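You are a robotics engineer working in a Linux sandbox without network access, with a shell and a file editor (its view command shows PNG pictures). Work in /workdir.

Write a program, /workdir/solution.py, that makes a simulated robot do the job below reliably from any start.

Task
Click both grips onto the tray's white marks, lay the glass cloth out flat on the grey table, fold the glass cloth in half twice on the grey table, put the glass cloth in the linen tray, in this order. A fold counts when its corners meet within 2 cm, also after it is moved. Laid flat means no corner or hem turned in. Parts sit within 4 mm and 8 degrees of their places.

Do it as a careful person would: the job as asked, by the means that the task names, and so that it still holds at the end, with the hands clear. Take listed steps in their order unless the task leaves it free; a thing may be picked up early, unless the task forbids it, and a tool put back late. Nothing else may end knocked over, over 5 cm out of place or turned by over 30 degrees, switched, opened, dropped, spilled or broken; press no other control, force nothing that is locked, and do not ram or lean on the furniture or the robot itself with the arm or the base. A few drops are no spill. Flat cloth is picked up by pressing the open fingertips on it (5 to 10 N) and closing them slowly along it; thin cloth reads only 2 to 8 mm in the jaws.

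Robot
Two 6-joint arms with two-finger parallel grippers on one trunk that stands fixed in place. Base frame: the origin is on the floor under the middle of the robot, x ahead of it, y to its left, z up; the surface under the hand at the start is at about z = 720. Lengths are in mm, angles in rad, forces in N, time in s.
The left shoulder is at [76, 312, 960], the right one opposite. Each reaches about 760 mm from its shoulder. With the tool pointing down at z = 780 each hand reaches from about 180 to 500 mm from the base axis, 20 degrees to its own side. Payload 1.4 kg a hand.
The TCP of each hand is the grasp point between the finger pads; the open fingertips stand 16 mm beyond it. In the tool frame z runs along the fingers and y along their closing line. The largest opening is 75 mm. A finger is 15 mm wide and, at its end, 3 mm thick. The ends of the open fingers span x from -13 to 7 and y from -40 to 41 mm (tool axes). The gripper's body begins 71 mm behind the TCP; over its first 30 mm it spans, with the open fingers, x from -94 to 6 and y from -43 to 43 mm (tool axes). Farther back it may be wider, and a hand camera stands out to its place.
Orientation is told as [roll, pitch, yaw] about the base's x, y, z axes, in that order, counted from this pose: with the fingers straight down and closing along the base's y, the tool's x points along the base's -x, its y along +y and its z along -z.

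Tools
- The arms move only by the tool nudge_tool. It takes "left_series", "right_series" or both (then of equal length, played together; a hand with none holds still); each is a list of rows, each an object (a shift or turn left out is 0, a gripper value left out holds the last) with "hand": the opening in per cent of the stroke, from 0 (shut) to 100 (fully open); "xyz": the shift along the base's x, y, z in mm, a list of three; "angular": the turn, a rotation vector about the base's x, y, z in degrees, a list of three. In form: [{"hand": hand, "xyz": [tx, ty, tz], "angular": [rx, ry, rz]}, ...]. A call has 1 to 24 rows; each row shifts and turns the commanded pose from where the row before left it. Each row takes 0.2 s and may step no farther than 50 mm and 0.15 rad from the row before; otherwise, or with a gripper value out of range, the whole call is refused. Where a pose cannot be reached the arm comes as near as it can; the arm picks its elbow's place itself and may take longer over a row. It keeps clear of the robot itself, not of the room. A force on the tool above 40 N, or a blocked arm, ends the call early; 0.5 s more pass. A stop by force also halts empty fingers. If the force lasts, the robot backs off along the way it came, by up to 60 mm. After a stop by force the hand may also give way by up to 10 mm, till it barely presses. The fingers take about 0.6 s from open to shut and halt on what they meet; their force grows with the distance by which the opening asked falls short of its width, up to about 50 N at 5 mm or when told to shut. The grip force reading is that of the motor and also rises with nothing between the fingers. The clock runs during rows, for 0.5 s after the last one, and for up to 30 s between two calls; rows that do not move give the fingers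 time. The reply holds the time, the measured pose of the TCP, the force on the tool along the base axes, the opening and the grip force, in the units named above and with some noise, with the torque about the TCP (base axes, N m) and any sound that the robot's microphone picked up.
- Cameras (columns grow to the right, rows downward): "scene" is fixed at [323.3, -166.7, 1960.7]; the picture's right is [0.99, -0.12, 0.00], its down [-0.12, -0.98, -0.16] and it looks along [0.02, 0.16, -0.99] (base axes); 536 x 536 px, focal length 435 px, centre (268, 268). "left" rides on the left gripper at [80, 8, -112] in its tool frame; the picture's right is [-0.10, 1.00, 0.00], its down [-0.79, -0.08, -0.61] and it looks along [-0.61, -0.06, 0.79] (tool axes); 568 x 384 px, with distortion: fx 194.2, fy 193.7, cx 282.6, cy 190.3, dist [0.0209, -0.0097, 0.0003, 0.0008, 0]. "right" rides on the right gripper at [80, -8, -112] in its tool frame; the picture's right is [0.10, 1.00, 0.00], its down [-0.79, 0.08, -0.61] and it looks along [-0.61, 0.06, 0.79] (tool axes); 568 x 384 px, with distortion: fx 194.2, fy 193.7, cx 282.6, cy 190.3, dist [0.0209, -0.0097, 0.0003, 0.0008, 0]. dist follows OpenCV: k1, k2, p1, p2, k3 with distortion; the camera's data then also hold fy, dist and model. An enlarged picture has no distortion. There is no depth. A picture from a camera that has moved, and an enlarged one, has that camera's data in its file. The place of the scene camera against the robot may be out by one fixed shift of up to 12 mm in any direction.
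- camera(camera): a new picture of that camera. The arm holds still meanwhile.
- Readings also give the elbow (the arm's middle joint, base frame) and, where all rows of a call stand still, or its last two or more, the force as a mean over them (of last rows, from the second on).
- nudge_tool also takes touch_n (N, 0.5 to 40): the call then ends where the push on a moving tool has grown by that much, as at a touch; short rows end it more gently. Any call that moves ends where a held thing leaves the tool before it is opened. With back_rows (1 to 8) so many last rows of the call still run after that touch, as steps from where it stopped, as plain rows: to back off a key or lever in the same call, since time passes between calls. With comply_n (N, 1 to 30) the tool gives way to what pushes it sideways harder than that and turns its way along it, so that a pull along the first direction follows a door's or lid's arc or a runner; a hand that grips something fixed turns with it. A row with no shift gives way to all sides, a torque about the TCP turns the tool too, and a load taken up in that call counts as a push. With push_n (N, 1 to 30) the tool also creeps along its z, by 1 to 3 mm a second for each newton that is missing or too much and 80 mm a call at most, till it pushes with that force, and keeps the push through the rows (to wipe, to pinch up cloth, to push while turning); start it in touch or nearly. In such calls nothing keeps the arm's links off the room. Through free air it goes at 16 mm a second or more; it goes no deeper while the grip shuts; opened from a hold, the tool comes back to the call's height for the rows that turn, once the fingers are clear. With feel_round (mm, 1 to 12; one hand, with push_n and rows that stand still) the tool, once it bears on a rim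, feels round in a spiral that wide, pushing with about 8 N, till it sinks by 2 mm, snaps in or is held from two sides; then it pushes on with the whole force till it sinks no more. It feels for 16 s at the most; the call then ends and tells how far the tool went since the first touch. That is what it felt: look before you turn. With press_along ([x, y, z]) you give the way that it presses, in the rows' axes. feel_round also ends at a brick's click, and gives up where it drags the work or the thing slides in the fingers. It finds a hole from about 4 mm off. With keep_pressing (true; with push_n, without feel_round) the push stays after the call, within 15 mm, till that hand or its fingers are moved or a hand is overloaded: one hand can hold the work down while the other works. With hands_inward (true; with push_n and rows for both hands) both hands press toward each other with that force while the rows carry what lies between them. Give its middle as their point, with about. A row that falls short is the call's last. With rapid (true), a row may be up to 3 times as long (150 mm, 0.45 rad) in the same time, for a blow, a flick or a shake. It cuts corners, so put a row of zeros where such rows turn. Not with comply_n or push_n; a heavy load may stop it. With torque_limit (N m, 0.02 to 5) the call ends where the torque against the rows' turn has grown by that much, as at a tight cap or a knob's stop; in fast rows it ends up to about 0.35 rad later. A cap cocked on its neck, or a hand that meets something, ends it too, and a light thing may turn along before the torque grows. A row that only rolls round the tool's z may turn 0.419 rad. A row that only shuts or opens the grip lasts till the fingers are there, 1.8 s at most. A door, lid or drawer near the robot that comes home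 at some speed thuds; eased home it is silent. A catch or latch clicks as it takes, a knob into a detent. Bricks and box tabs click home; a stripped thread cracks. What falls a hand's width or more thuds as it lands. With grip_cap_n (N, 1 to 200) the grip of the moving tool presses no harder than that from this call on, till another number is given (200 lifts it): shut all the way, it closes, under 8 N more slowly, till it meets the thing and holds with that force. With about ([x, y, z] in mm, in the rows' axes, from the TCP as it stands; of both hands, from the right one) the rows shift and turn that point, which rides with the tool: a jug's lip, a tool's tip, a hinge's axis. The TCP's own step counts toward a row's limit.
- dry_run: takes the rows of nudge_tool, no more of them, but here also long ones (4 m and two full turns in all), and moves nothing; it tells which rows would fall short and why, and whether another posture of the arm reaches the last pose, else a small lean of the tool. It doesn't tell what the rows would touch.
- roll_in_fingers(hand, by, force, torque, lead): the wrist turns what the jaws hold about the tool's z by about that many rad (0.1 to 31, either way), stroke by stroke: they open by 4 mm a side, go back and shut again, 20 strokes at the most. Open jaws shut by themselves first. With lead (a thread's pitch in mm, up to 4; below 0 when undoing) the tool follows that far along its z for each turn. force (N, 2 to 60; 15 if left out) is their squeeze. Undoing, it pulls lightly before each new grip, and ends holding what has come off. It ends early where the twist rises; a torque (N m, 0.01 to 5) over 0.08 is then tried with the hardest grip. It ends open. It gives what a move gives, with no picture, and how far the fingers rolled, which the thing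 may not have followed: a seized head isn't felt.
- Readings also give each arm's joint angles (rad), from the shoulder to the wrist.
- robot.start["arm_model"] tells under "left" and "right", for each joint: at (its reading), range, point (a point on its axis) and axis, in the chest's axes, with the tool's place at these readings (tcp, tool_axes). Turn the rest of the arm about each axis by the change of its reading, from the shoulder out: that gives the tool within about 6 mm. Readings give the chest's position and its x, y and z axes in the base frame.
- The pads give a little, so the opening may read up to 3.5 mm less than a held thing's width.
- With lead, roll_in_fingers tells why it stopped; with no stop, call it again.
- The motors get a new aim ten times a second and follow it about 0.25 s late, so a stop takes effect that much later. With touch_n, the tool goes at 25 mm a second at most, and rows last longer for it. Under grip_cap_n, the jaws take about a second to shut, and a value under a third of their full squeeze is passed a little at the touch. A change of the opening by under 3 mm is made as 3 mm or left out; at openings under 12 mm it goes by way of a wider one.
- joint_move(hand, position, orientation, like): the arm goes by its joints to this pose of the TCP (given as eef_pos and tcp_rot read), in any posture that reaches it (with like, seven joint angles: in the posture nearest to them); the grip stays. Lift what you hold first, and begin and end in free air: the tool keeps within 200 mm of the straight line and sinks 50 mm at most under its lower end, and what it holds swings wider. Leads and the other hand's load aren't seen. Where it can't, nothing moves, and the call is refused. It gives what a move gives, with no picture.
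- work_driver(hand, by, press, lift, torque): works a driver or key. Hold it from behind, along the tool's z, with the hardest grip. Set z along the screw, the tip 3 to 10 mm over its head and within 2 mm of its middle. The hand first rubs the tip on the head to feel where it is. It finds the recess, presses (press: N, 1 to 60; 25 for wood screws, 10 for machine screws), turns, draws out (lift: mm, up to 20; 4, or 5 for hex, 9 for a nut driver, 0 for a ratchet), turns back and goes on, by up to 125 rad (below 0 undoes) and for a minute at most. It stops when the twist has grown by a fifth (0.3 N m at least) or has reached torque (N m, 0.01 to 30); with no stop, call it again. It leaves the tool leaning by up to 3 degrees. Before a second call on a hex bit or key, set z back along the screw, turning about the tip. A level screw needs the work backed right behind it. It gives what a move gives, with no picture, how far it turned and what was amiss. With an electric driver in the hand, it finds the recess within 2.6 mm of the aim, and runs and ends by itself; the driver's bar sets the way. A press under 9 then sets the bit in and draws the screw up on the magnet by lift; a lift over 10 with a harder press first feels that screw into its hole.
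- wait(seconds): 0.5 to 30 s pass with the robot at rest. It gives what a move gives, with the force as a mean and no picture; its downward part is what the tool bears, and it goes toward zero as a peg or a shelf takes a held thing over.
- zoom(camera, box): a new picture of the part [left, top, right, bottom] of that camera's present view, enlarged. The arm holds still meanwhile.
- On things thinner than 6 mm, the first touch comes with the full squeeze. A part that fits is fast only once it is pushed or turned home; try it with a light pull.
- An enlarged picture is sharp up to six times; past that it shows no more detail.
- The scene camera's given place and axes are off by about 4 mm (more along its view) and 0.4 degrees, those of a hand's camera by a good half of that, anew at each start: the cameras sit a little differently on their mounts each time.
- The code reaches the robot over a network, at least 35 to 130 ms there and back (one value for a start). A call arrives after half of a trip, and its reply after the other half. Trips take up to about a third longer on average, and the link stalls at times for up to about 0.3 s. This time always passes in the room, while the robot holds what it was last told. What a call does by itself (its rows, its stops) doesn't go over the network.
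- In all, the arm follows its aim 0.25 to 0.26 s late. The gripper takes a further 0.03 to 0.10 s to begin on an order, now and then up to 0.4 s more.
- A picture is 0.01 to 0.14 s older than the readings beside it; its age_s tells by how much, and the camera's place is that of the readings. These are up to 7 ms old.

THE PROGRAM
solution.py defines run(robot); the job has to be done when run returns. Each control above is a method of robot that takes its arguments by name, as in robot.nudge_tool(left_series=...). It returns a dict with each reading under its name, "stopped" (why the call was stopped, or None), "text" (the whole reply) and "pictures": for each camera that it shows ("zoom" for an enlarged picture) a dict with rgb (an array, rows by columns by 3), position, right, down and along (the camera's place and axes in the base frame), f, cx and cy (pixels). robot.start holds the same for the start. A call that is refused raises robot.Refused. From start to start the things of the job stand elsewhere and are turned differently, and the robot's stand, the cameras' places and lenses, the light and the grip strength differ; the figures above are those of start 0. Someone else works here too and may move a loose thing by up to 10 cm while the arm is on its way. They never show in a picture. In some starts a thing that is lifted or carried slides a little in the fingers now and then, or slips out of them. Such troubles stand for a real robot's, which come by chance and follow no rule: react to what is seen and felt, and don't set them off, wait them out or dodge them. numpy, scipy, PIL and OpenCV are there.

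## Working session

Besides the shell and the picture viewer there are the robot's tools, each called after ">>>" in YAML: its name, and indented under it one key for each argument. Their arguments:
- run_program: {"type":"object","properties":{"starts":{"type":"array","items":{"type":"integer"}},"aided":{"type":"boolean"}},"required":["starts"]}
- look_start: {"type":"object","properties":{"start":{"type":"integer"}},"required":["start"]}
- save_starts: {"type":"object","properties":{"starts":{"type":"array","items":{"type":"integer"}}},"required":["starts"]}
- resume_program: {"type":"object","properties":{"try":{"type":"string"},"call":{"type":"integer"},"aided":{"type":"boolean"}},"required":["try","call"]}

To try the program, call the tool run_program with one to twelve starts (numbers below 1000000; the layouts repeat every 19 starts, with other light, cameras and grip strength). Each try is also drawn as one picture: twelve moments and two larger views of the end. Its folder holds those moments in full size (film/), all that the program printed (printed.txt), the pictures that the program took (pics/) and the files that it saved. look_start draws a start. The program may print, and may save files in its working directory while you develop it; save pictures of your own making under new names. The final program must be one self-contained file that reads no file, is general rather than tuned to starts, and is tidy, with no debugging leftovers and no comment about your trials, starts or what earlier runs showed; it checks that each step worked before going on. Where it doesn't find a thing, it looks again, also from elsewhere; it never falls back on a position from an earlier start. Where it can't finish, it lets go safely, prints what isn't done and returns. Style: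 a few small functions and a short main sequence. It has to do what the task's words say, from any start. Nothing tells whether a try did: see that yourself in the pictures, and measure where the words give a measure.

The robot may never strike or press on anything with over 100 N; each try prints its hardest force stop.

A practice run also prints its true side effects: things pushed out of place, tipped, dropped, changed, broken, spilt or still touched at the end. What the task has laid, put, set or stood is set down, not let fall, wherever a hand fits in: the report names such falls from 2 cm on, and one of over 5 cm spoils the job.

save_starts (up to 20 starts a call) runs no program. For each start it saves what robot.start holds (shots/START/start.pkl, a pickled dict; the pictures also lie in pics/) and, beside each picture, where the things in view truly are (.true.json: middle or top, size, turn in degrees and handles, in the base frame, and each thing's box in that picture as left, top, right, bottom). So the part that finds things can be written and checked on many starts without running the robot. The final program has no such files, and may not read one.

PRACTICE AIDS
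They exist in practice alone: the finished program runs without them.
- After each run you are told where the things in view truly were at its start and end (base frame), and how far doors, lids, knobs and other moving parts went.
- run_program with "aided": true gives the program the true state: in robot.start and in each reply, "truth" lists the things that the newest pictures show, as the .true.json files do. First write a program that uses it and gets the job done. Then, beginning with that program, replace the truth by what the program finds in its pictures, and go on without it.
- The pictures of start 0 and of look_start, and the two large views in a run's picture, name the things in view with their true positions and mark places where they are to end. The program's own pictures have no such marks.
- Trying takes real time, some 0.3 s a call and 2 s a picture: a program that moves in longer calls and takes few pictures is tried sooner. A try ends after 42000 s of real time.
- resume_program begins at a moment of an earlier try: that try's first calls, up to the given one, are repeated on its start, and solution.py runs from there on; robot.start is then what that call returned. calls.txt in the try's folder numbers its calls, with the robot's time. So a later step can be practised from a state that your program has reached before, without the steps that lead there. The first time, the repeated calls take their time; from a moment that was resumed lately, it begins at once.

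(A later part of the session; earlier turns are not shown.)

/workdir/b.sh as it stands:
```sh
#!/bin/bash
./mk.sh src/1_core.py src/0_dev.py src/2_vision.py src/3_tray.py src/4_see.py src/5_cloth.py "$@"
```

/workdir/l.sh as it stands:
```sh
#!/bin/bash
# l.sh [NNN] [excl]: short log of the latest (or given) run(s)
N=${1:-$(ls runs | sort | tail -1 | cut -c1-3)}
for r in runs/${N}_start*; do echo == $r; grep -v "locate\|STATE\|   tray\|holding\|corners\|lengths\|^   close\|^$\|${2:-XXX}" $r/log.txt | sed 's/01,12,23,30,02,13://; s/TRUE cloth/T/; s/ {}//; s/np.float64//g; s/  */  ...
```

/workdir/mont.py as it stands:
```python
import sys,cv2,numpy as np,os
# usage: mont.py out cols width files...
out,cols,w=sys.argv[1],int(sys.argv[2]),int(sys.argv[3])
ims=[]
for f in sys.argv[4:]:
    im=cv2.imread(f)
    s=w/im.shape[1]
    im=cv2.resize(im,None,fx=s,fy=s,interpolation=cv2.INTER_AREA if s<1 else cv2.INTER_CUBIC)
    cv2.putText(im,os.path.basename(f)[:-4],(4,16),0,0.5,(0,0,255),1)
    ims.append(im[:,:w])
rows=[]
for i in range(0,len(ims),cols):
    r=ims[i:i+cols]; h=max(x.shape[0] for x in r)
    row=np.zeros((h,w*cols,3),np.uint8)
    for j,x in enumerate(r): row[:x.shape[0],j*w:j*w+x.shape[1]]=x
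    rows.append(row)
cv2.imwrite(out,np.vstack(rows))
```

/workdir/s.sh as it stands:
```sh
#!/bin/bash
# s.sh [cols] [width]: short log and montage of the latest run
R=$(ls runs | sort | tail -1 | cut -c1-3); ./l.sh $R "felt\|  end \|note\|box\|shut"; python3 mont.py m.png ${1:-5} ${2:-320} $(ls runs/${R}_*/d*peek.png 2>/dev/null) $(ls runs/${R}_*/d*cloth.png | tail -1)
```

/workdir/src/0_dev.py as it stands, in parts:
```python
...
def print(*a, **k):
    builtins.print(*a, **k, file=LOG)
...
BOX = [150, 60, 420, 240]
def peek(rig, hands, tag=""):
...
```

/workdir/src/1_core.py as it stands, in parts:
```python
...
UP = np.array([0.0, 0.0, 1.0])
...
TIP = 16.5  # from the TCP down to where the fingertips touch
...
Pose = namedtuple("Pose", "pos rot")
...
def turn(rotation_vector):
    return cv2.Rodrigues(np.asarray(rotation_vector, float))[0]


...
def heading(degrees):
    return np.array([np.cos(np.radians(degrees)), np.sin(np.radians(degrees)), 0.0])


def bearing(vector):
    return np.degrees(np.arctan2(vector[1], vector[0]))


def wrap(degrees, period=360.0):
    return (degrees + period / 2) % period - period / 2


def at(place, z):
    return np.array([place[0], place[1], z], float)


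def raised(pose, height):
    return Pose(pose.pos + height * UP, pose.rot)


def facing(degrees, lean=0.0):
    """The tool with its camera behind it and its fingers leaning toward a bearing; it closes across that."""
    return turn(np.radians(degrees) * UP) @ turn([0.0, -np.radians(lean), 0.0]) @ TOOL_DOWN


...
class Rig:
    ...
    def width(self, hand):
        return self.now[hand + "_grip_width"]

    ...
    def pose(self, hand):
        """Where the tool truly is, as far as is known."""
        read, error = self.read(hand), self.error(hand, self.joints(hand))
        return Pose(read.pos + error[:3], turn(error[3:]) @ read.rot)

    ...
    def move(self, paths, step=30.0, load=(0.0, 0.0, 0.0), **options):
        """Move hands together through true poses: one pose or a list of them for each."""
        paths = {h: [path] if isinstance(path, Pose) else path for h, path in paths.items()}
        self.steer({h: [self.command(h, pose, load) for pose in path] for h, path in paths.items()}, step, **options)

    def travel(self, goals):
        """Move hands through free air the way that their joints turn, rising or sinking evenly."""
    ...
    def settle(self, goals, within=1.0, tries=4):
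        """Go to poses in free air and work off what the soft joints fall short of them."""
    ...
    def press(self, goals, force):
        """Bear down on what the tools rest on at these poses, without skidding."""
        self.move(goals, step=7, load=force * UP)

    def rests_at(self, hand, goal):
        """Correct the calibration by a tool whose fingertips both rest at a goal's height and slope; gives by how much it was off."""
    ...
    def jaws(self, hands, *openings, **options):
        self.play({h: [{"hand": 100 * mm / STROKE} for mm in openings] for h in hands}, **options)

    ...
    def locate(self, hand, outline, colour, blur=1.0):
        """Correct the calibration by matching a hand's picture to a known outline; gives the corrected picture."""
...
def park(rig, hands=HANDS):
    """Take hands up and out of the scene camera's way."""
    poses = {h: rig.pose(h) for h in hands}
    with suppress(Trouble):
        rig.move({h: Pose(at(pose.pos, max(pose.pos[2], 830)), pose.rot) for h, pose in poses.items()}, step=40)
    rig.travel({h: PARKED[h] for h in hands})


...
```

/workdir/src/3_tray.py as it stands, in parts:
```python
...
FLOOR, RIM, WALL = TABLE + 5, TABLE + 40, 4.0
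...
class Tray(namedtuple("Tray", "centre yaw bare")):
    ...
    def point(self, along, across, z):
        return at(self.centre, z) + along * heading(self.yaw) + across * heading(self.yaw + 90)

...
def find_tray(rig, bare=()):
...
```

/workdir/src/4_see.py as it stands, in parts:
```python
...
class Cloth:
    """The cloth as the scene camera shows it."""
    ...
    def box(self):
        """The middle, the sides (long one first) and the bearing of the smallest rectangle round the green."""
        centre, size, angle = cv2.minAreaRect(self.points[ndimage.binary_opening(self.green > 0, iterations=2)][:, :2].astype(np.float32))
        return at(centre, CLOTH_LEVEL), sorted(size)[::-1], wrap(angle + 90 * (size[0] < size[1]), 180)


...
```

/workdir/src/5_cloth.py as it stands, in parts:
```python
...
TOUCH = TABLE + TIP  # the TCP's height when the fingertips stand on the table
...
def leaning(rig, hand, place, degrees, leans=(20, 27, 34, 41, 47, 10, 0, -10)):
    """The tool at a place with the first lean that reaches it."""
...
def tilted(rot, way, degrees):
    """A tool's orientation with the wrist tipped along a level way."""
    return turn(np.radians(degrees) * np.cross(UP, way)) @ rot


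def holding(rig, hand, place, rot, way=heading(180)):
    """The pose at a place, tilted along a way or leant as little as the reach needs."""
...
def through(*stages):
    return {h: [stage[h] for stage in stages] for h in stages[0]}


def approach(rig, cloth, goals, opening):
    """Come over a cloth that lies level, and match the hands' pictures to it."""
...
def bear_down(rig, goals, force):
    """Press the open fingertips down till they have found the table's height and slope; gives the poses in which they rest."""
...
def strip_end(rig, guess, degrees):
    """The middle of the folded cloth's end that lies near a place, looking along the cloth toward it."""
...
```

```bash
cd /workdir && cat > dev/b2.py <<'EOF'
BOX[:] = [140, 20, 430, 250]
def level_out(rig, goals, force):
    for _ in range(4):
        with suppress(Trouble):
            rig.press(goals, force)
        misses = [rig.rests_at(h, goal) for h, goal in goals.items()]
        print("      felt", [(round(m[0], 1), round(np.degrees(m[1]), 2)) for m in misses], [rig.now[h + "_contact_force"][2] for h in goals], [rig.pose(h).pos - goal.pos for h, goal in goals.items()])  # DEV
        goals = {h: Pose(at(rig.pose(h).pos, goal.pos[2]), goal.rot) for h, goal in goals.items()}
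        if all(abs(slope) < 0.008 and abs(height) < 2 for height, slope in misses):
            break
    return goals

def opened(pin, way, opening, lift=0.0):
    return {"left": Pose(pin.pos + opening / 2 * way + lift / 2 * UP, tilted(pin.rot, -way, np.degrees(lift / max(opening, 1))))}

def stroke(rig, pin, way, openings, force, lift=0.0):
    for _ in range(4):
        with suppress(Trouble):
            rig.move(through(*(opened(pin, way, opening, lift * min(1, opening / 25 - 0.6)) for opening in openings)), load=force * UP, openings=openings)
            return
        openings = openings[-1:]

def stow2(rig, lateral=-35, inset=18, span=70):
    tray, cloth = find_tray(rig), Cloth(rig)
    centre, size, line = cloth.box()
    line = wrap(line - 90, 180)
    way = heading(line + 90)
    end = strip_end(rig, centre + size[0] / 2 * way, line + 90)
    pin = leaning(rig, "left", at(end - (inset + span) * way + lateral * heading(line), TOUCH + 4), line, (15, 20, 27, 10))
    rig.travel({"right": Pose(np.array([340.0, -335.0, 1020.0]), facing(0, 28))})
    approach(rig, cloth, opened(pin, way, 26), 26)
    pin = Pose(bear_down(rig, opened(pin, way, 26), 8)["left"].pos - 13 * way, pin.rot)
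    stroke(rig, pin, way, np.linspace(26, span, 6), 6, lift=3.5)
    pin = Pose(level_out(rig, opened(pin, way, span), 13)["left"].pos - span / 2 * way, pin.rot)
    peek(rig, ["left"], "pressed")
    stroke(rig, pin, way, np.linspace(span, 20, 8)[1:], 13)
    peek(rig, ["left"], "gathered")
    with suppress(Trouble):
        rig.move({"left": raised(opened(pin, way, 20)["left"], 1.5)}, step=8)
    for _ in range(3):
        with suppress(Trouble):
            rig.jaws(["left"], 0)
            break
    start = opened(pin, way, 20)["left"].pos
    rig.move({"left": Pose(start + 25 * UP, pin.rot)}, step=15)
    peek(rig, ["left"], f"pinched {[rig.width('left')]}")

    def carried(place, degrees, tilt):
        ahead = heading(degrees + 90)
        return holding(rig, "left", place, tilted(turn(np.radians(degrees - line) * UP) @ pin.rot, ahead, tilt), ahead)

    def over(along, height, tilt):
        return carried(tray.point(along, 5 - lateral * -1 * 1.0, FLOOR + TIP + height), tray.yaw + 90, tilt)

    rig.move({"left": [carried(start - 35 * way + 100 * UP, line, 5), carried(start - 100 * way + 245 * UP, line, 25),
                       carried(at((start + tray.point(60, 0, 0)) / 2, TOUCH + 265), 45, 25), over(60, 255, 25), over(125, 235, 25)]}, step=20)
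    peek(rig, ["left"], "hang")
    rig.move({"left": [over(122, 180, 20), over(85, 155, 15), over(-20, 65, 0), over(-38, 45, 0), over(-34, 14, 0)]}, step=15)
    peek(rig, ["left"], "low")
    out = heading(tray.yaw + 180)
    goal = over(-34, 4, 0)
    rig.settle({"left": raised(goal, 8)}, within=2, tries=2)
    rig.move({"left": raised(goal, 1)}, step=8)
    rig.press({"left": goal}, 8)
    pin2 = Pose(at(rig.pose("left").pos, goal.pos[2]) - 3 * out, goal.rot)
    stroke(rig, pin2, out, [14, 22, 30], 8)
    pin2 = Pose(level_out(rig, opened(pin2, out, 30), 9)["left"].pos - 15 * out, goal.rot)
    peek(rig, ["left"], "half")
    stroke(rig, pin2, out, np.linspace(30, span, 6)[1:], 9)
    peek(rig, ["left"], "open")
    rig.move({"left": [raised(rig.pose("left"), height) for height in (0, 60)]}, step=12)
    park(rig)
EOF
grep -c STATE runs/110_start4[1-7]/log.txt; ./x4.py b2 "lambda rig: stow2(rig)" 110_start41:7 110_start43:6 110_start44:8
```

```text
runs/110_start41/log.txt:8
runs/110_start42/log.txt:7
runs/110_start43/log.txt:7
runs/110_start44/log.txt:9
runs/110_start45/log.txt:9
runs/110_start46/log.txt:4
runs/110_start47/log.txt:7
110_start41 resume at ['432', '425.2', 's', 'nudge_tool']
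110_start43 resume at ['350', '339.9', 's', 'nudge_tool']
110_start44 resume at ['511', '503.3', 's', 'nudge_tool']
built
```

>>> resume_program:
  try: "110_start43"
  call: 350
  aided: true

```text
start 43: the program ran to its end; ended at 400 s after 57 calls; force stops 0; side effects: none; picture: runs/112_start43/film.png
truly, at the start (base frame, mm): linen tray middle [447.0, 250.0, 740.0], turned -99.0 degrees; tray grip middle [401.0, 278.0, 736.0], turned -99.0 degrees; tray grip middle [493.0, 222.0, 736.0], turned -99.0 degrees; glass cloth middle [489.0, -268.0, 738.0], its own corners [[434.0, -154.0, 721.0], [576.0, -178.0, 721.0], [482.0, -300.0, 743.0], [325.0, -360.0, 722.0]], 30% lying open; grey table top [597.0, -61.0, 720.0], turned -90.0 degrees; linen tray top [447.0, 250.0, 725.0], turned -9.0 degrees
truly, at the end (base frame, mm): linen tray middle [447.0, 253.0, 740.0], turned -99.0 degrees; tray grip middle [285.0, 277.0, 759.0], turned -99.0 degrees; tray grip middle [608.0, 228.0, 759.0], turned -99.0 degrees; glass cloth middle [473.0, 237.0, 733.0], its own corners [[377.0, 169.0, 726.0], [397.0, 178.0, 726.0], [359.0, 193.0, 728.0], [360.0, 190.0, 728.0]], 23% lying open; grey table top [597.0, -61.0, 720.0], turned -90.0 degrees; linen tray top [447.0, 253.0, 725.0], turned -9.0 degrees
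```

```bash
cd /workdir && ./s.sh 4 400
```

```text
== runs/112_start43
 T [[343, 20, 722], [351, 19, 721], [363, 18, 732], [358, 21, 729]] 0.26 739.0 [ 8.1 16.3 6.6 16.6 22.4 10.8]
 peek pressed [[396, -48, 740]] c0 [340 12 722] 0-3 [-15 -2 -3] 1-2 [-13 -4 -7] 0-1 [-8 1 1] 3-2 [-6 -1 -3]
 peek gathered [[395, -55, 740]] c0 [342 -16 727] 0-3 [-15 -4 3] 1-2 [-13 -3 -6] 0-1 [-7 -4 6] 3-2 [-5 -3 -3]
 peek pinched [5.2] [[395, -70, 759]] c0 [341 -34 727] 0-3 [-15 -4 -7] 1-2 [-14 -5 -13] 0-1 [-7 0 6] 3-2 [-6 -1 0]
 peek hang [[557, 184, 974]] c0 [555 142 938] 0-3 [ 12 -17 -8] 1-2 [ 15 -17 -16] 0-1 [-2 -7 8] 3-2 [ 1 -7 0]
 peek low [[408, 208, 761]] c0 [402 167 731] 0-3 [ 13 -17 -11] 1-2 [ 24 -16 -14] 0-1 [-11 -8 4] 3-2 [ 0 -7 1]
 peek half [[393, 206, 745]] c0 [377 168 726] 0-3 [ 6 -17 -5] 1-2 [ 38 -12 -6] 0-1 [-27 -8 0] 3-2 [ 5 -3 -1]
 peek open [[376, 209, 746]] c0 [378 168 726] 0-3 [ 8 -16 -8] 1-2 [ 36 -11 -7] 0-1 [-26 -7 0] 3-2 [ 2 -2 1]
 T [[377, 169, 726], [397, 178, 726], [359, 193, 728], [360, 190, 728]] 0.23 761.0 [21.9 40.9 3.2 27.1 30.1 38.9]
```

View /workdir/m.png

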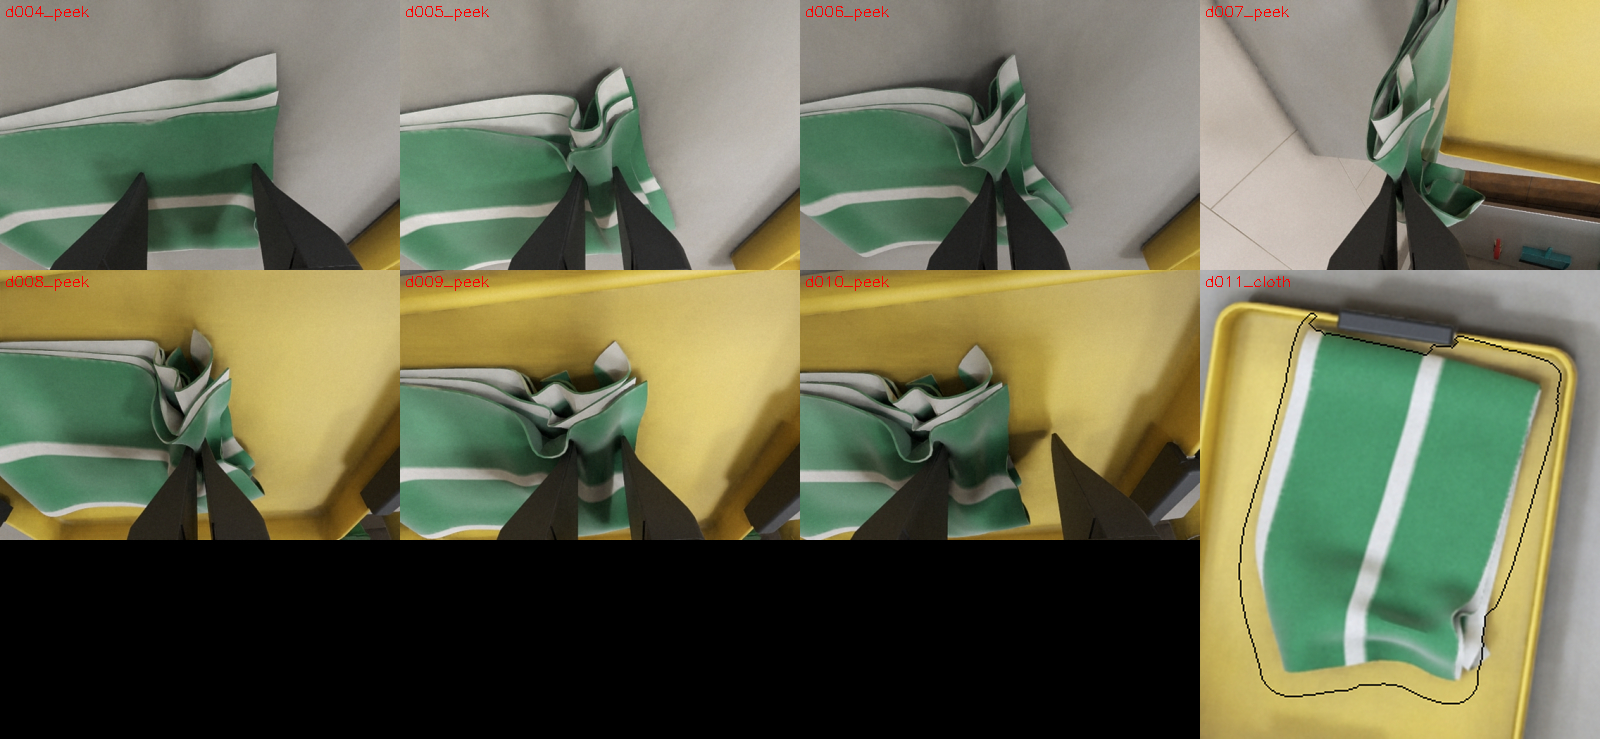

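```bash
cd /workdir; cat dev/b2.py | sed '/^def stow2/,$d' > dev/b3.py; cat >> dev/b3.py <<'EOF'
def tray_iron(rig, lateral=-55, inset=0, span=75, first=20, lift=4):
    tray, cloth = find_tray(rig), Cloth(rig)
    centre, size, line = cloth.box()
    way = heading(wrap(line, 180) + 180); side = bearing(way) - 90
    end = centre + size[0] / 2 * way
    pin = leaning(rig, "left", at(end - (inset + span) * way + lateral * heading(side), FLOOR + TIP + 4), side, (15, 20, 27, 10, 0))
    rig.jaws(["left"], first)
    rig.travel({"left": raised(opened(pin, way, first)["left"], 90)})
    rig.locate("left", tray.outline, yellowness)
    pin = Pose(bear_down(rig, opened(pin, way, first), 8)["left"].pos - first / 2 * way, pin.rot)
    peek(rig, ["left"], "down")
    stroke(rig, pin, way, np.linspace(first, 48, 5), 6, lift=lift)
    peek(rig, ["left"], "half")
    stroke(rig, pin, way, np.linspace(55, span, 4), 6, lift=lift)
    peek(rig, ["left"], "ironed")
    rig.move({"left": [raised(rig.pose("left"), height) for height in (0, 60)]}, step=12)
    peek(rig, ["left"], "up")
    park(rig)
EOF
./x4.py b3 "lambda rig: tray_iron(rig)" 110_start41:8 110_start43:7 110_start44:9
```

```text
110_start41 resume at ['477', '476.9', 's', 'nudge_tool']
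110_start43 resume at ['393', '391.4', 's', 'nudge_tool']
110_start44 resume at ['552', '548.8', 's', 'nudge_tool']
built
```

>>> resume_program:
  try: "110_start43"
  call: 393
  aided: true

```text
start 43: the program ran to its end; ended at 412 s after 29 calls; force stops 0; side effects: none; picture: runs/113_start43/film.png
truly, at the start (base frame, mm): linen tray middle [447.0, 250.0, 740.0], turned -99.0 degrees; tray grip middle [401.0, 278.0, 736.0], turned -99.0 degrees; tray grip middle [493.0, 222.0, 736.0], turned -99.0 degrees; glass cloth middle [489.0, -268.0, 738.0], its own corners [[434.0, -154.0, 721.0], [576.0, -178.0, 721.0], [482.0, -300.0, 743.0], [325.0, -360.0, 722.0]], 30% lying open; grey table top [597.0, -61.0, 720.0], turned -90.0 degrees; linen tray top [447.0, 250.0, 725.0], turned -9.0 degrees
truly, at the end (base frame, mm): linen tray middle [446.0, 253.0, 740.0], turned -99.0 degrees; tray grip middle [285.0, 277.0, 759.0], turned -99.0 degrees; tray grip middle [608.0, 228.0, 759.0], turned -99.0 degrees; glass cloth middle [444.0, 255.0, 733.0], its own corners [[317.0, 186.0, 726.0], [326.0, 208.0, 726.0], [310.0, 208.0, 734.0], [311.0, 202.0, 727.0]], 25% lying open; grey table top [597.0, -61.0, 720.0], turned -90.0 degrees; linen tray top [446.0, 253.0, 725.0], turned -9.0 degrees
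```

```bash
cd /workdir && ./s.sh 3 440
```

```text
== runs/113_start43
 T [[329, 187, 726], [348, 187, 726], [323, 207, 731], [323, 202, 726]] 0.24 763.0 [19. 32.4 7.1 16.2 21.5 29.2]
 peek down [[373, 197, 746]] c0 [325 187 738] 0-3 [ -3 -12 -17] 1-2 [ 8 -11 -30] 0-1 [-14 -2 12] 3-2 [-3 -1 -1]
 peek half [[375, 197, 746]] c0 [318 186 726] 0-3 [ 6 -16 -3] 1-2 [ 13 0 -10] 0-1 [ -7 -21 0] 3-2 [ 0 -5 -7]
 peek ironed [[361, 200, 747]] c0 [317 185 726] 0-3 [ 6 -16 0] 1-2 [16 0 -6] 0-1 [ -8 -22 1] 3-2 [ 2 -6 -5]
 peek up [[355, 201, 804]] c0 [317 186 726] 0-3 [ 6 -16 -1] 1-2 [16 0 -8] 0-1 [ -9 -22 0] 3-2 [ 1 -6 -7]
 T [[317, 186, 726], [326, 208, 726], [310, 208, 734], [311, 202, 727]] 0.25 763.0 [23.8 17.9 9.3 17.1 24.4 16.2]
```

View /workdir/m.png

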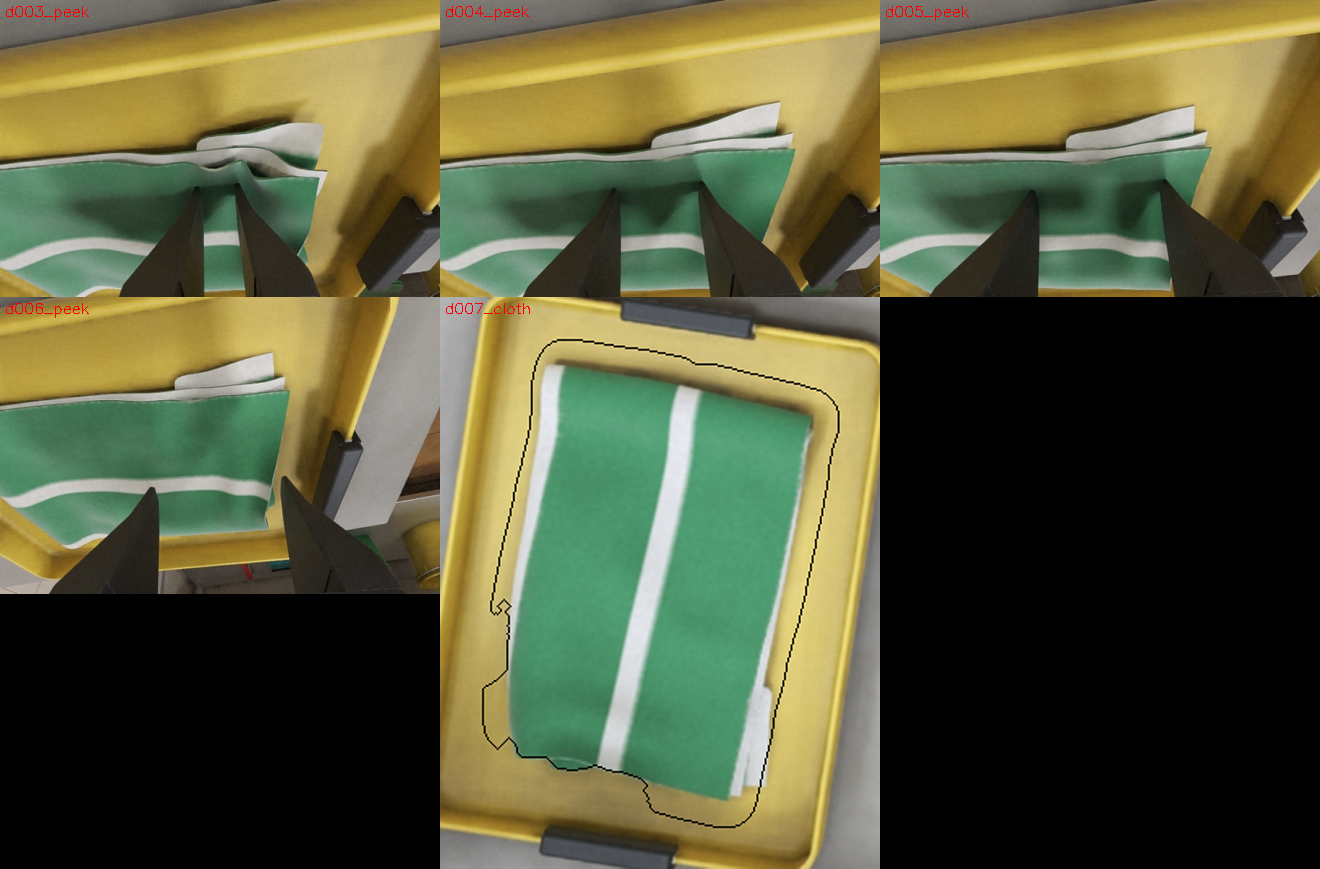

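```bash
cd /workdir && wc -l src/*.py && cat src/1_core.py
```

```text
   65 src/0_dev.py
  341 src/1_core.py
  124 src/2_vision.py
  249 src/3_tray.py
  129 src/4_see.py
  368 src/5_cloth.py
   55 src/6_main.py
 1331 total
"""Click two grips onto a tray, spread a glass cloth, fold it twice and lay it in the tray.

All places are in the frame of the scene camera's picture. The hand cameras are matched against what
that picture shows, and a running estimate of the arms' joint errors turns such places into commands.
"""
import copy
from collections import namedtuple
from contextlib import suppress
from itertools import product

import cv2
import numpy as np
from scipy import ndimage
from scipy.spatial import cKDTree
from scipy.spatial.transform import Rotation

np.set_printoptions(precision=1, suppress=True, linewidth=170)  # DEV
HANDS = ("left", "right")
UP = np.array([0.0, 0.0, 1.0])
TOOL_DOWN = np.diag([-1.0, 1.0, -1.0])
TABLE = 720.0
TIP = 16.5  # from the TCP down to where the fingertips touch
STROKE = 75.0
TRUNK = 238.0  # how far ahead an upright wrist has to stay to clear the robot
JOINT_STIFFNESS = np.array([70.0, 70.0, 70.0, 8.7, 8.7, 8.7])  # N m per rad

Pose = namedtuple("Pose", "pos rot")
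norm = np.linalg.norm


class Trouble(Exception):
    """A step did not go as planned."""


# ---------------------------------------------------------------- geometry

def unit(vector):
    return np.asarray(vector, float) / (norm(vector) + 1e-12)


def turn(rotation_vector):
    return cv2.Rodrigues(np.asarray(rotation_vector, float))[0]


def turn_between(start, end):
    return Rotation.from_matrix(end @ start.T).as_rotvec()


def heading(degrees):
    return np.array([np.cos(np.radians(degrees)), np.sin(np.radians(degrees)), 0.0])


def bearing(vector):
    return np.degrees(np.arctan2(vector[1], vector[0]))


def wrap(degrees, period=360.0):
    return (degrees + period / 2) % period - period / 2


def at(place, z):
    return np.array([place[0], place[1], z], float)


def raised(pose, height):
    return Pose(pose.pos + height * UP, pose.rot)


def facing(degrees, lean=0.0):
    """The tool with its camera behind it and its fingers leaning toward a bearing; it closes across that."""
    return turn(np.radians(degrees) * UP) @ turn([0.0, -np.radians(lean), 0.0]) @ TOOL_DOWN


# ---------------------------------------------------------------- the robot

class Arm:
    """Kinematics of one arm."""

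    def __init__(self, model, chest):
        self.real = [i for i, axis in enumerate(model["axis"]) if norm(axis) > 0.5]
        self.home = np.array(model["at"])[self.real]
        self.low, self.high = np.array(model["range"])[self.real].T
        self.points = np.array(model["point"])[self.real] + chest
        self.axes = np.array([unit(model["axis"][i]) for i in self.real])
        self.tool = Pose(np.array(model["tcp"]) + chest, np.array(model["tool_axes"]).T)

    def forward(self, joints):
        """The tool's pose, and its shift and turn per rad of each joint."""
        rot, shift, points, axes = np.eye(3), np.zeros(3), [], []
        for axis, point, angle in zip(self.axes, self.points, joints - self.home):
            points.append(rot @ point + shift)
            axes.append(rot @ axis)
            step = turn(axis * angle)
            shift, rot = shift + rot @ (point - step @ point), rot @ step
        pose = Pose(rot @ self.tool.pos + shift, rot @ self.tool.rot)
        return pose, np.vstack([np.cross(axes, pose.pos - np.array(points)).T, np.array(axes).T])

    def solve(self, pose, margin=0.0):
        """The joint angles that come nearest to a pose, and whether they reach it."""
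        low, high = self.low + margin * np.array([1, 1, 5, 1, 1, 1]), self.high - margin
        scale = np.repeat([1.0, 200.0], 3)
        joints = self.home.copy()
        for _ in range(25):
            now, slopes = self.forward(joints)
            miss, slopes = scale * np.r_[pose.pos - now.pos, turn_between(now.rot, pose.rot)], scale[:, None] * slopes
            if norm(miss) < 0.3:
                return joints, True
            step = np.linalg.solve(slopes.T @ slopes + 30 * np.eye(6), slopes.T @ miss)
            joints = np.clip(joints + step * min(1.0, 0.5 / np.abs(step).max()), low, high)
        return joints, False


class Calibration:
    """A Kalman filter for both arms' joint errors and the scene camera's shift."""

    FIRST = np.radians([0.7, 0.7, 1.0, 2.5, 2.0, 2.5])
    DRIFT = np.radians([0.25, 0.25, 0.35, 0.9, 0.6, 0.6])

    def __init__(self):
        self.state = np.zeros(15)
        self.spread = np.diag(np.r_[self.FIRST, self.FIRST, 9.0, 9.0, 1.5] ** 2)
        self.posture = {}

    @staticmethod
    def effect(hand, slopes):
        blocks = [slopes * (hand == other) for other in HANDS]
        return np.hstack(blocks + [np.eye(6, 3)])

    def error(self, hand, slopes):
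        return self.effect(hand, slopes) @ self.state

    def doubt(self, hand, joints, slopes):
        """The covariance of the error at a new posture."""
        share = min(1.0, 0.1 + norm(joints - self.posture.get(hand, joints)))
        self.posture[hand] = joints
        own = np.arange(6) + 6 * HANDS.index(hand)
        self.spread[own, own] += share * self.DRIFT ** 2
        effect = self.effect(hand, slopes)
        return effect @ self.spread @ effect.T

    def learn(self, hand, slopes, change, before, after):
        gain = self.spread @ self.effect(hand, slopes).T @ np.linalg.inv(before)
        self.state += gain @ change
        self.spread -= gain @ (before - after) @ gain.T


class Rig:
    """The robot with its commanded poses, its latest readings and its calibration."""

    def __init__(self, robot):
        self.robot, self.now = robot, robot.start
        if "left_eef_pos" not in self.now:  # DEV
            self.now = robot.wait(seconds=0.5)  # DEV
        if "scene" not in robot.start["pictures"]:  # DEV
            robot.start["pictures"]["scene"] = robot.camera(camera="scene")["pictures"]["scene"]  # DEV
        self.scene = View(robot.start["pictures"]["scene"])
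        self.arms = {h: Arm(robot.start["arm_model"][h], np.array(self.now["chest position"])) for h in HANDS}
        self.aim = {h: self.read(h) for h in HANDS}
        self.trim = {h: np.zeros(6) for h in HANDS}  # what the joints' sag and friction take from a command just now
        self.jolted = set()  # hands whose command is not known well since a stop
        self.mount = {h: np.zeros(3) for h in HANDS}  # how far each camera sits off its given place, in tool axes
        self.clicks = 0
        self.calibration = Calibration()

    def read(self, hand):
        rot = Rotation.from_euler("xyz", self.now[hand + "_tcp_rot"]).as_matrix() @ TOOL_DOWN
        return Pose(np.array(self.now[hand + "_eef_pos"]), rot)

    def joints(self, hand):
        return np.array(self.now[hand + "_joint angles"])[self.arms[hand].real]

    def width(self, hand):
        return self.now[hand + "_grip_width"]

    def error(self, hand, joints):
        return self.calibration.error(hand, self.arms[hand].forward(joints)[1])

    def pose(self, hand):
        """Where the tool truly is, as far as is known."""
        read, error = self.read(hand), self.error(hand, self.joints(hand))
        return Pose(read.pos + error[:3], turn(error[3:]) @ read.rot)

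    def command(self, hand, pose, load=(0.0, 0.0, 0.0)):
        """The command that brings the tool truly to a pose, also where a load (N) acts on its fingertips."""
        arm = self.arms[hand]
        slopes = arm.forward(arm.solve(pose)[0])[1]
        torques = slopes.T @ np.r_[load, np.cross(-TIP * UP, load)] / 1000
        change = self.trim[hand] - self.calibration.error(hand, slopes) - slopes @ (torques / JOINT_STIFFNESS)
        return Pose(pose.pos + change[:3], turn(change[3:]) @ pose.rot)

    def reaches(self, hand, pose, load=(0.0, 0.0, 0.0)):
        goal = self.command(hand, pose, load)
        overhang = 42 * max(0.0, -goal.rot[0, 0]) + 105 * min(goal.rot[0, 2], 0.55)
        return goal.pos[0] - overhang > TRUNK and self.arms[hand].solve(goal, 0.08)[1]

    def play(self, rows, **options):
        """Send rows; a stop, a slip or a row that falls short is trouble."""
        for first in range(0, len(next(iter(rows.values()))), 24):
            self.now = self.robot.nudge_tool(**{h + "_series": r[first:first + 24] for h, r in rows.items()}, **options)
            notes(self.now)  # DEV
            self.clicks += any(line.startswith("heard") and ("snap" in line or "click" in line) for line in self.now["text"].splitlines())
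            if self.now["stopped"] or "out of reach" in self.now["text"]:
                self.aim.update({h: self.read(h) for h in rows})
                self.jolted.update(rows)
                raise Trouble(self.now["stopped"] or "a place is out of reach")

    def steer(self, paths, step=30.0, openings=(), **options):
        """Play paths of commanded poses, at most step mm a row, with an opening of the jaws for each pose if given."""
        rows = {h: [] for h in paths}
        for index, goals in enumerate(zip(*paths.values())):
            legs = {h: (goal.pos - self.aim[h].pos, turn_between(self.aim[h].rot, goal.rot)) for h, goal in zip(paths, goals)}
            count = int(max(max(norm(shift) / step, norm(spin) / min(0.14, 0.006 * step)) for shift, spin in legs.values())) + 1
            jaws = {"hand": 100 * openings[index] / STROKE} if len(openings) else {}
            for hand, (shift, spin) in legs.items():
                rows[hand] += [{"xyz": (shift / count).tolist(), "angular": np.degrees(spin / count).tolist(), **jaws}] * count
            self.aim.update(zip(paths, goals))
        self.play(rows, **options)

    def move(self, paths, step=30.0, load=(0.0, 0.0, 0.0), **options):
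        """Move hands together through true poses: one pose or a list of them for each."""
        paths = {h: [path] if isinstance(path, Pose) else path for h, path in paths.items()}
        self.steer({h: [self.command(h, pose, load) for pose in path] for h, path in paths.items()}, step, **options)

    def travel(self, goals):
        """Move hands through free air the way that their joints turn, rising or sinking evenly."""
        paths = {}
        for hand, goal in goals.items():
            arm, start = self.arms[hand], self.pose(hand)
            self.trim[hand] = np.zeros(6)
            if hand in self.jolted:
                self.jolted.remove(hand)
                self.aim[hand] = self.read(hand)
            first, last = arm.solve(start)[0], arm.solve(goal)[0]
            between = {share: arm.forward(first + share * (last - first))[0] for share in (0.25, 0.5, 0.75)}
            paths[hand] = [Pose(at(pose.pos, start.pos[2] + share * (goal.pos - start.pos)[2]), pose.rot) for share, pose in between.items()] + [goal]
        self.move(paths, step=48)

    def settle(self, goals, within=1.0, tries=4):
        """Go to poses in free air and work off what the soft joints fall short of them."""
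        self.move(goals, step=15)
        for _ in range(tries):
            misses = {h: np.r_[goal.pos - self.pose(h).pos, turn_between(self.pose(h).rot, goal.rot)] for h, goal in goals.items()}
            if all(norm(miss[:3]) < within and norm(miss[3:]) < 0.009 * within for miss in misses.values()):
                return
            for hand, miss in misses.items():
                self.trim[hand] += 0.9 * miss
            self.move(goals)

    def press(self, goals, force):
        """Bear down on what the tools rest on at these poses, without skidding."""
        self.move(goals, step=7, load=force * UP)

    def rests_at(self, hand, goal):
        """Correct the calibration by a tool whose fingertips both rest at a goal's height and slope; gives by how much it was off."""
        joints, pose = self.joints(hand), self.pose(hand)
        slopes = self.arms[hand].forward(joints)[1]
        before = self.calibration.doubt(hand, joints, slopes)
        felt = np.array([np.r_[UP, 0, 0, 0], np.r_[0, 0, 0, np.cross(pose.rot[:, 1], UP)]])
        miss = np.array([goal.pos[2] - pose.pos[2], goal.rot[2, 1] - pose.rot[2, 1]])
        gain = before @ felt.T @ np.linalg.inv(felt @ before @ felt.T + np.diag([0.4, 0.002]) ** 2)
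        self.calibration.learn(hand, slopes, gain @ miss, before, before - gain @ felt @ before)
        return miss

    def unload(self, hands):
        """Take the push off the tools, so that they cannot spring forward."""
        with suppress(Trouble):
            self.steer({h: [raised(self.read(h), 2)] for h in hands}, step=20)

    def jaws(self, hands, *openings, **options):
        self.play({h: [{"hand": 100 * mm / STROKE} for mm in openings] for h in hands}, **options)

    def look(self, centre, half):
        """An enlarged scene picture of a square on the table."""
        corners = self.scene.pixels([at(centre, TABLE) + 1.2 * half * heading(angle) for angle in range(0, 360, 30)])
        size = self.scene.image.shape[0]
        span = int(min(np.ptp(corners, axis=0).max(), size))
        left, top = np.clip(corners.mean(0) - span / 2, 0, size - span).astype(int).tolist()
        reply = self.robot.zoom(camera="scene", box=[left, top, left + span, top + span])
        self.truth = reply.get("truth")  # DEV
        return View(reply["pictures"]["zoom"])

    def glance(self, hand):
        """A picture of a hand's camera, placed where that camera truly is."""
        reply = self.robot.camera(camera=hand)
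        self.truth = reply.get("truth")  # DEV
        read = self.read(hand)
        view = View(reply["pictures"][hand]).moved(read.pos, np.r_[read.rot @ self.mount[hand], 0, 0, 0])
        return view.moved(read.pos, self.error(hand, self.joints(hand)))

    def sight_fingers(self, hand):
        """Learn how a camera sits on its hand from where it shows the tip of the shut fingers."""
        self.jaws([hand], 0)
        view, pose, steps = self.glance(hand), self.pose(hand), np.arange(-12, 12.1, 0.25)
        tip, across = pose.pos + pose.rot @ [5.0, 0.0, 15.3], pose.rot[:, 1]
        down = np.cross(unit(tip - view.centre), across)
        light = view.sample(tip + steps[:, None, None] * down + steps[None, :, None] * across).max(-1)
        dark = biggest(light < np.sqrt(np.percentile(light, 2) * np.median(light)))
        top = np.argmax(dark.sum(1) > 8)
        end = dark[top + 6:top + 18]
        print("   fingers", hand, steps[top], (end * steps).sum() / end.sum(), end.sum() / 48)  # DEV
        if abs(steps[top]) < 7 and 3.5 < end.sum() / 48 < 6.5:
            self.mount[hand] -= (steps[top] * down + (end * steps).sum() / end.sum() * across) @ pose.rot

    def locate(self, hand, outline, colour, blur=1.0):
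        """Correct the calibration by matching a hand's picture to a known outline; gives the corrected picture."""
        view, pose, joints = self.glance(hand), self.pose(hand), self.joints(hand)
        places, normals = borders(colour(view.image))
        clear = clear_of_fingers(view, pose, self.width(hand), places)
        slopes = self.arms[hand].forward(joints)[1]
        before = self.calibration.doubt(hand, joints, slopes)
        points, tangents = outline(view)
        change, after, fitted = align(places[clear], normals[clear], lambda change: drawn(view.moved(pose.pos, change), points, tangents), before, blur)
        show_fit(self, hand, view.moved(pose.pos, change), points, change, after, fitted, clear.sum(), before)  # DEV
        if fitted < 60 or change @ np.linalg.solve(before, change) > 45:
            raise Trouble("the hand camera does not see things where they were")
        self.calibration.learn(hand, slopes, change, before, after)
        return view.moved(pose.pos, change)



PARKED = {"left": Pose(np.array([170.0, 520.0, 960.0]), facing(30)), "right": Pose(np.array([130.0, -80.0, 1010.0]), facing(75, 25))}


def park(rig, hands=HANDS):
    """Take hands up and out of the scene camera's way."""
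    poses = {h: rig.pose(h) for h in hands}
    with suppress(Trouble):
        rig.move({h: Pose(at(pose.pos, max(pose.pos[2], 830)), pose.rot) for h, pose in poses.items()}, step=40)
    rig.travel({h: PARKED[h] for h in hands})


def let_go(rig, hands):
    """Open hands where they are, and park them."""
    opening = max(40, *(rig.width(h) for h in hands))
    for _ in range(4):
        rig.unload(hands)
        with suppress(Trouble):
            rig.jaws(hands, opening)
        if min(rig.width(h) for h in hands) > opening - 5:
            break
    park(rig, hands)
```

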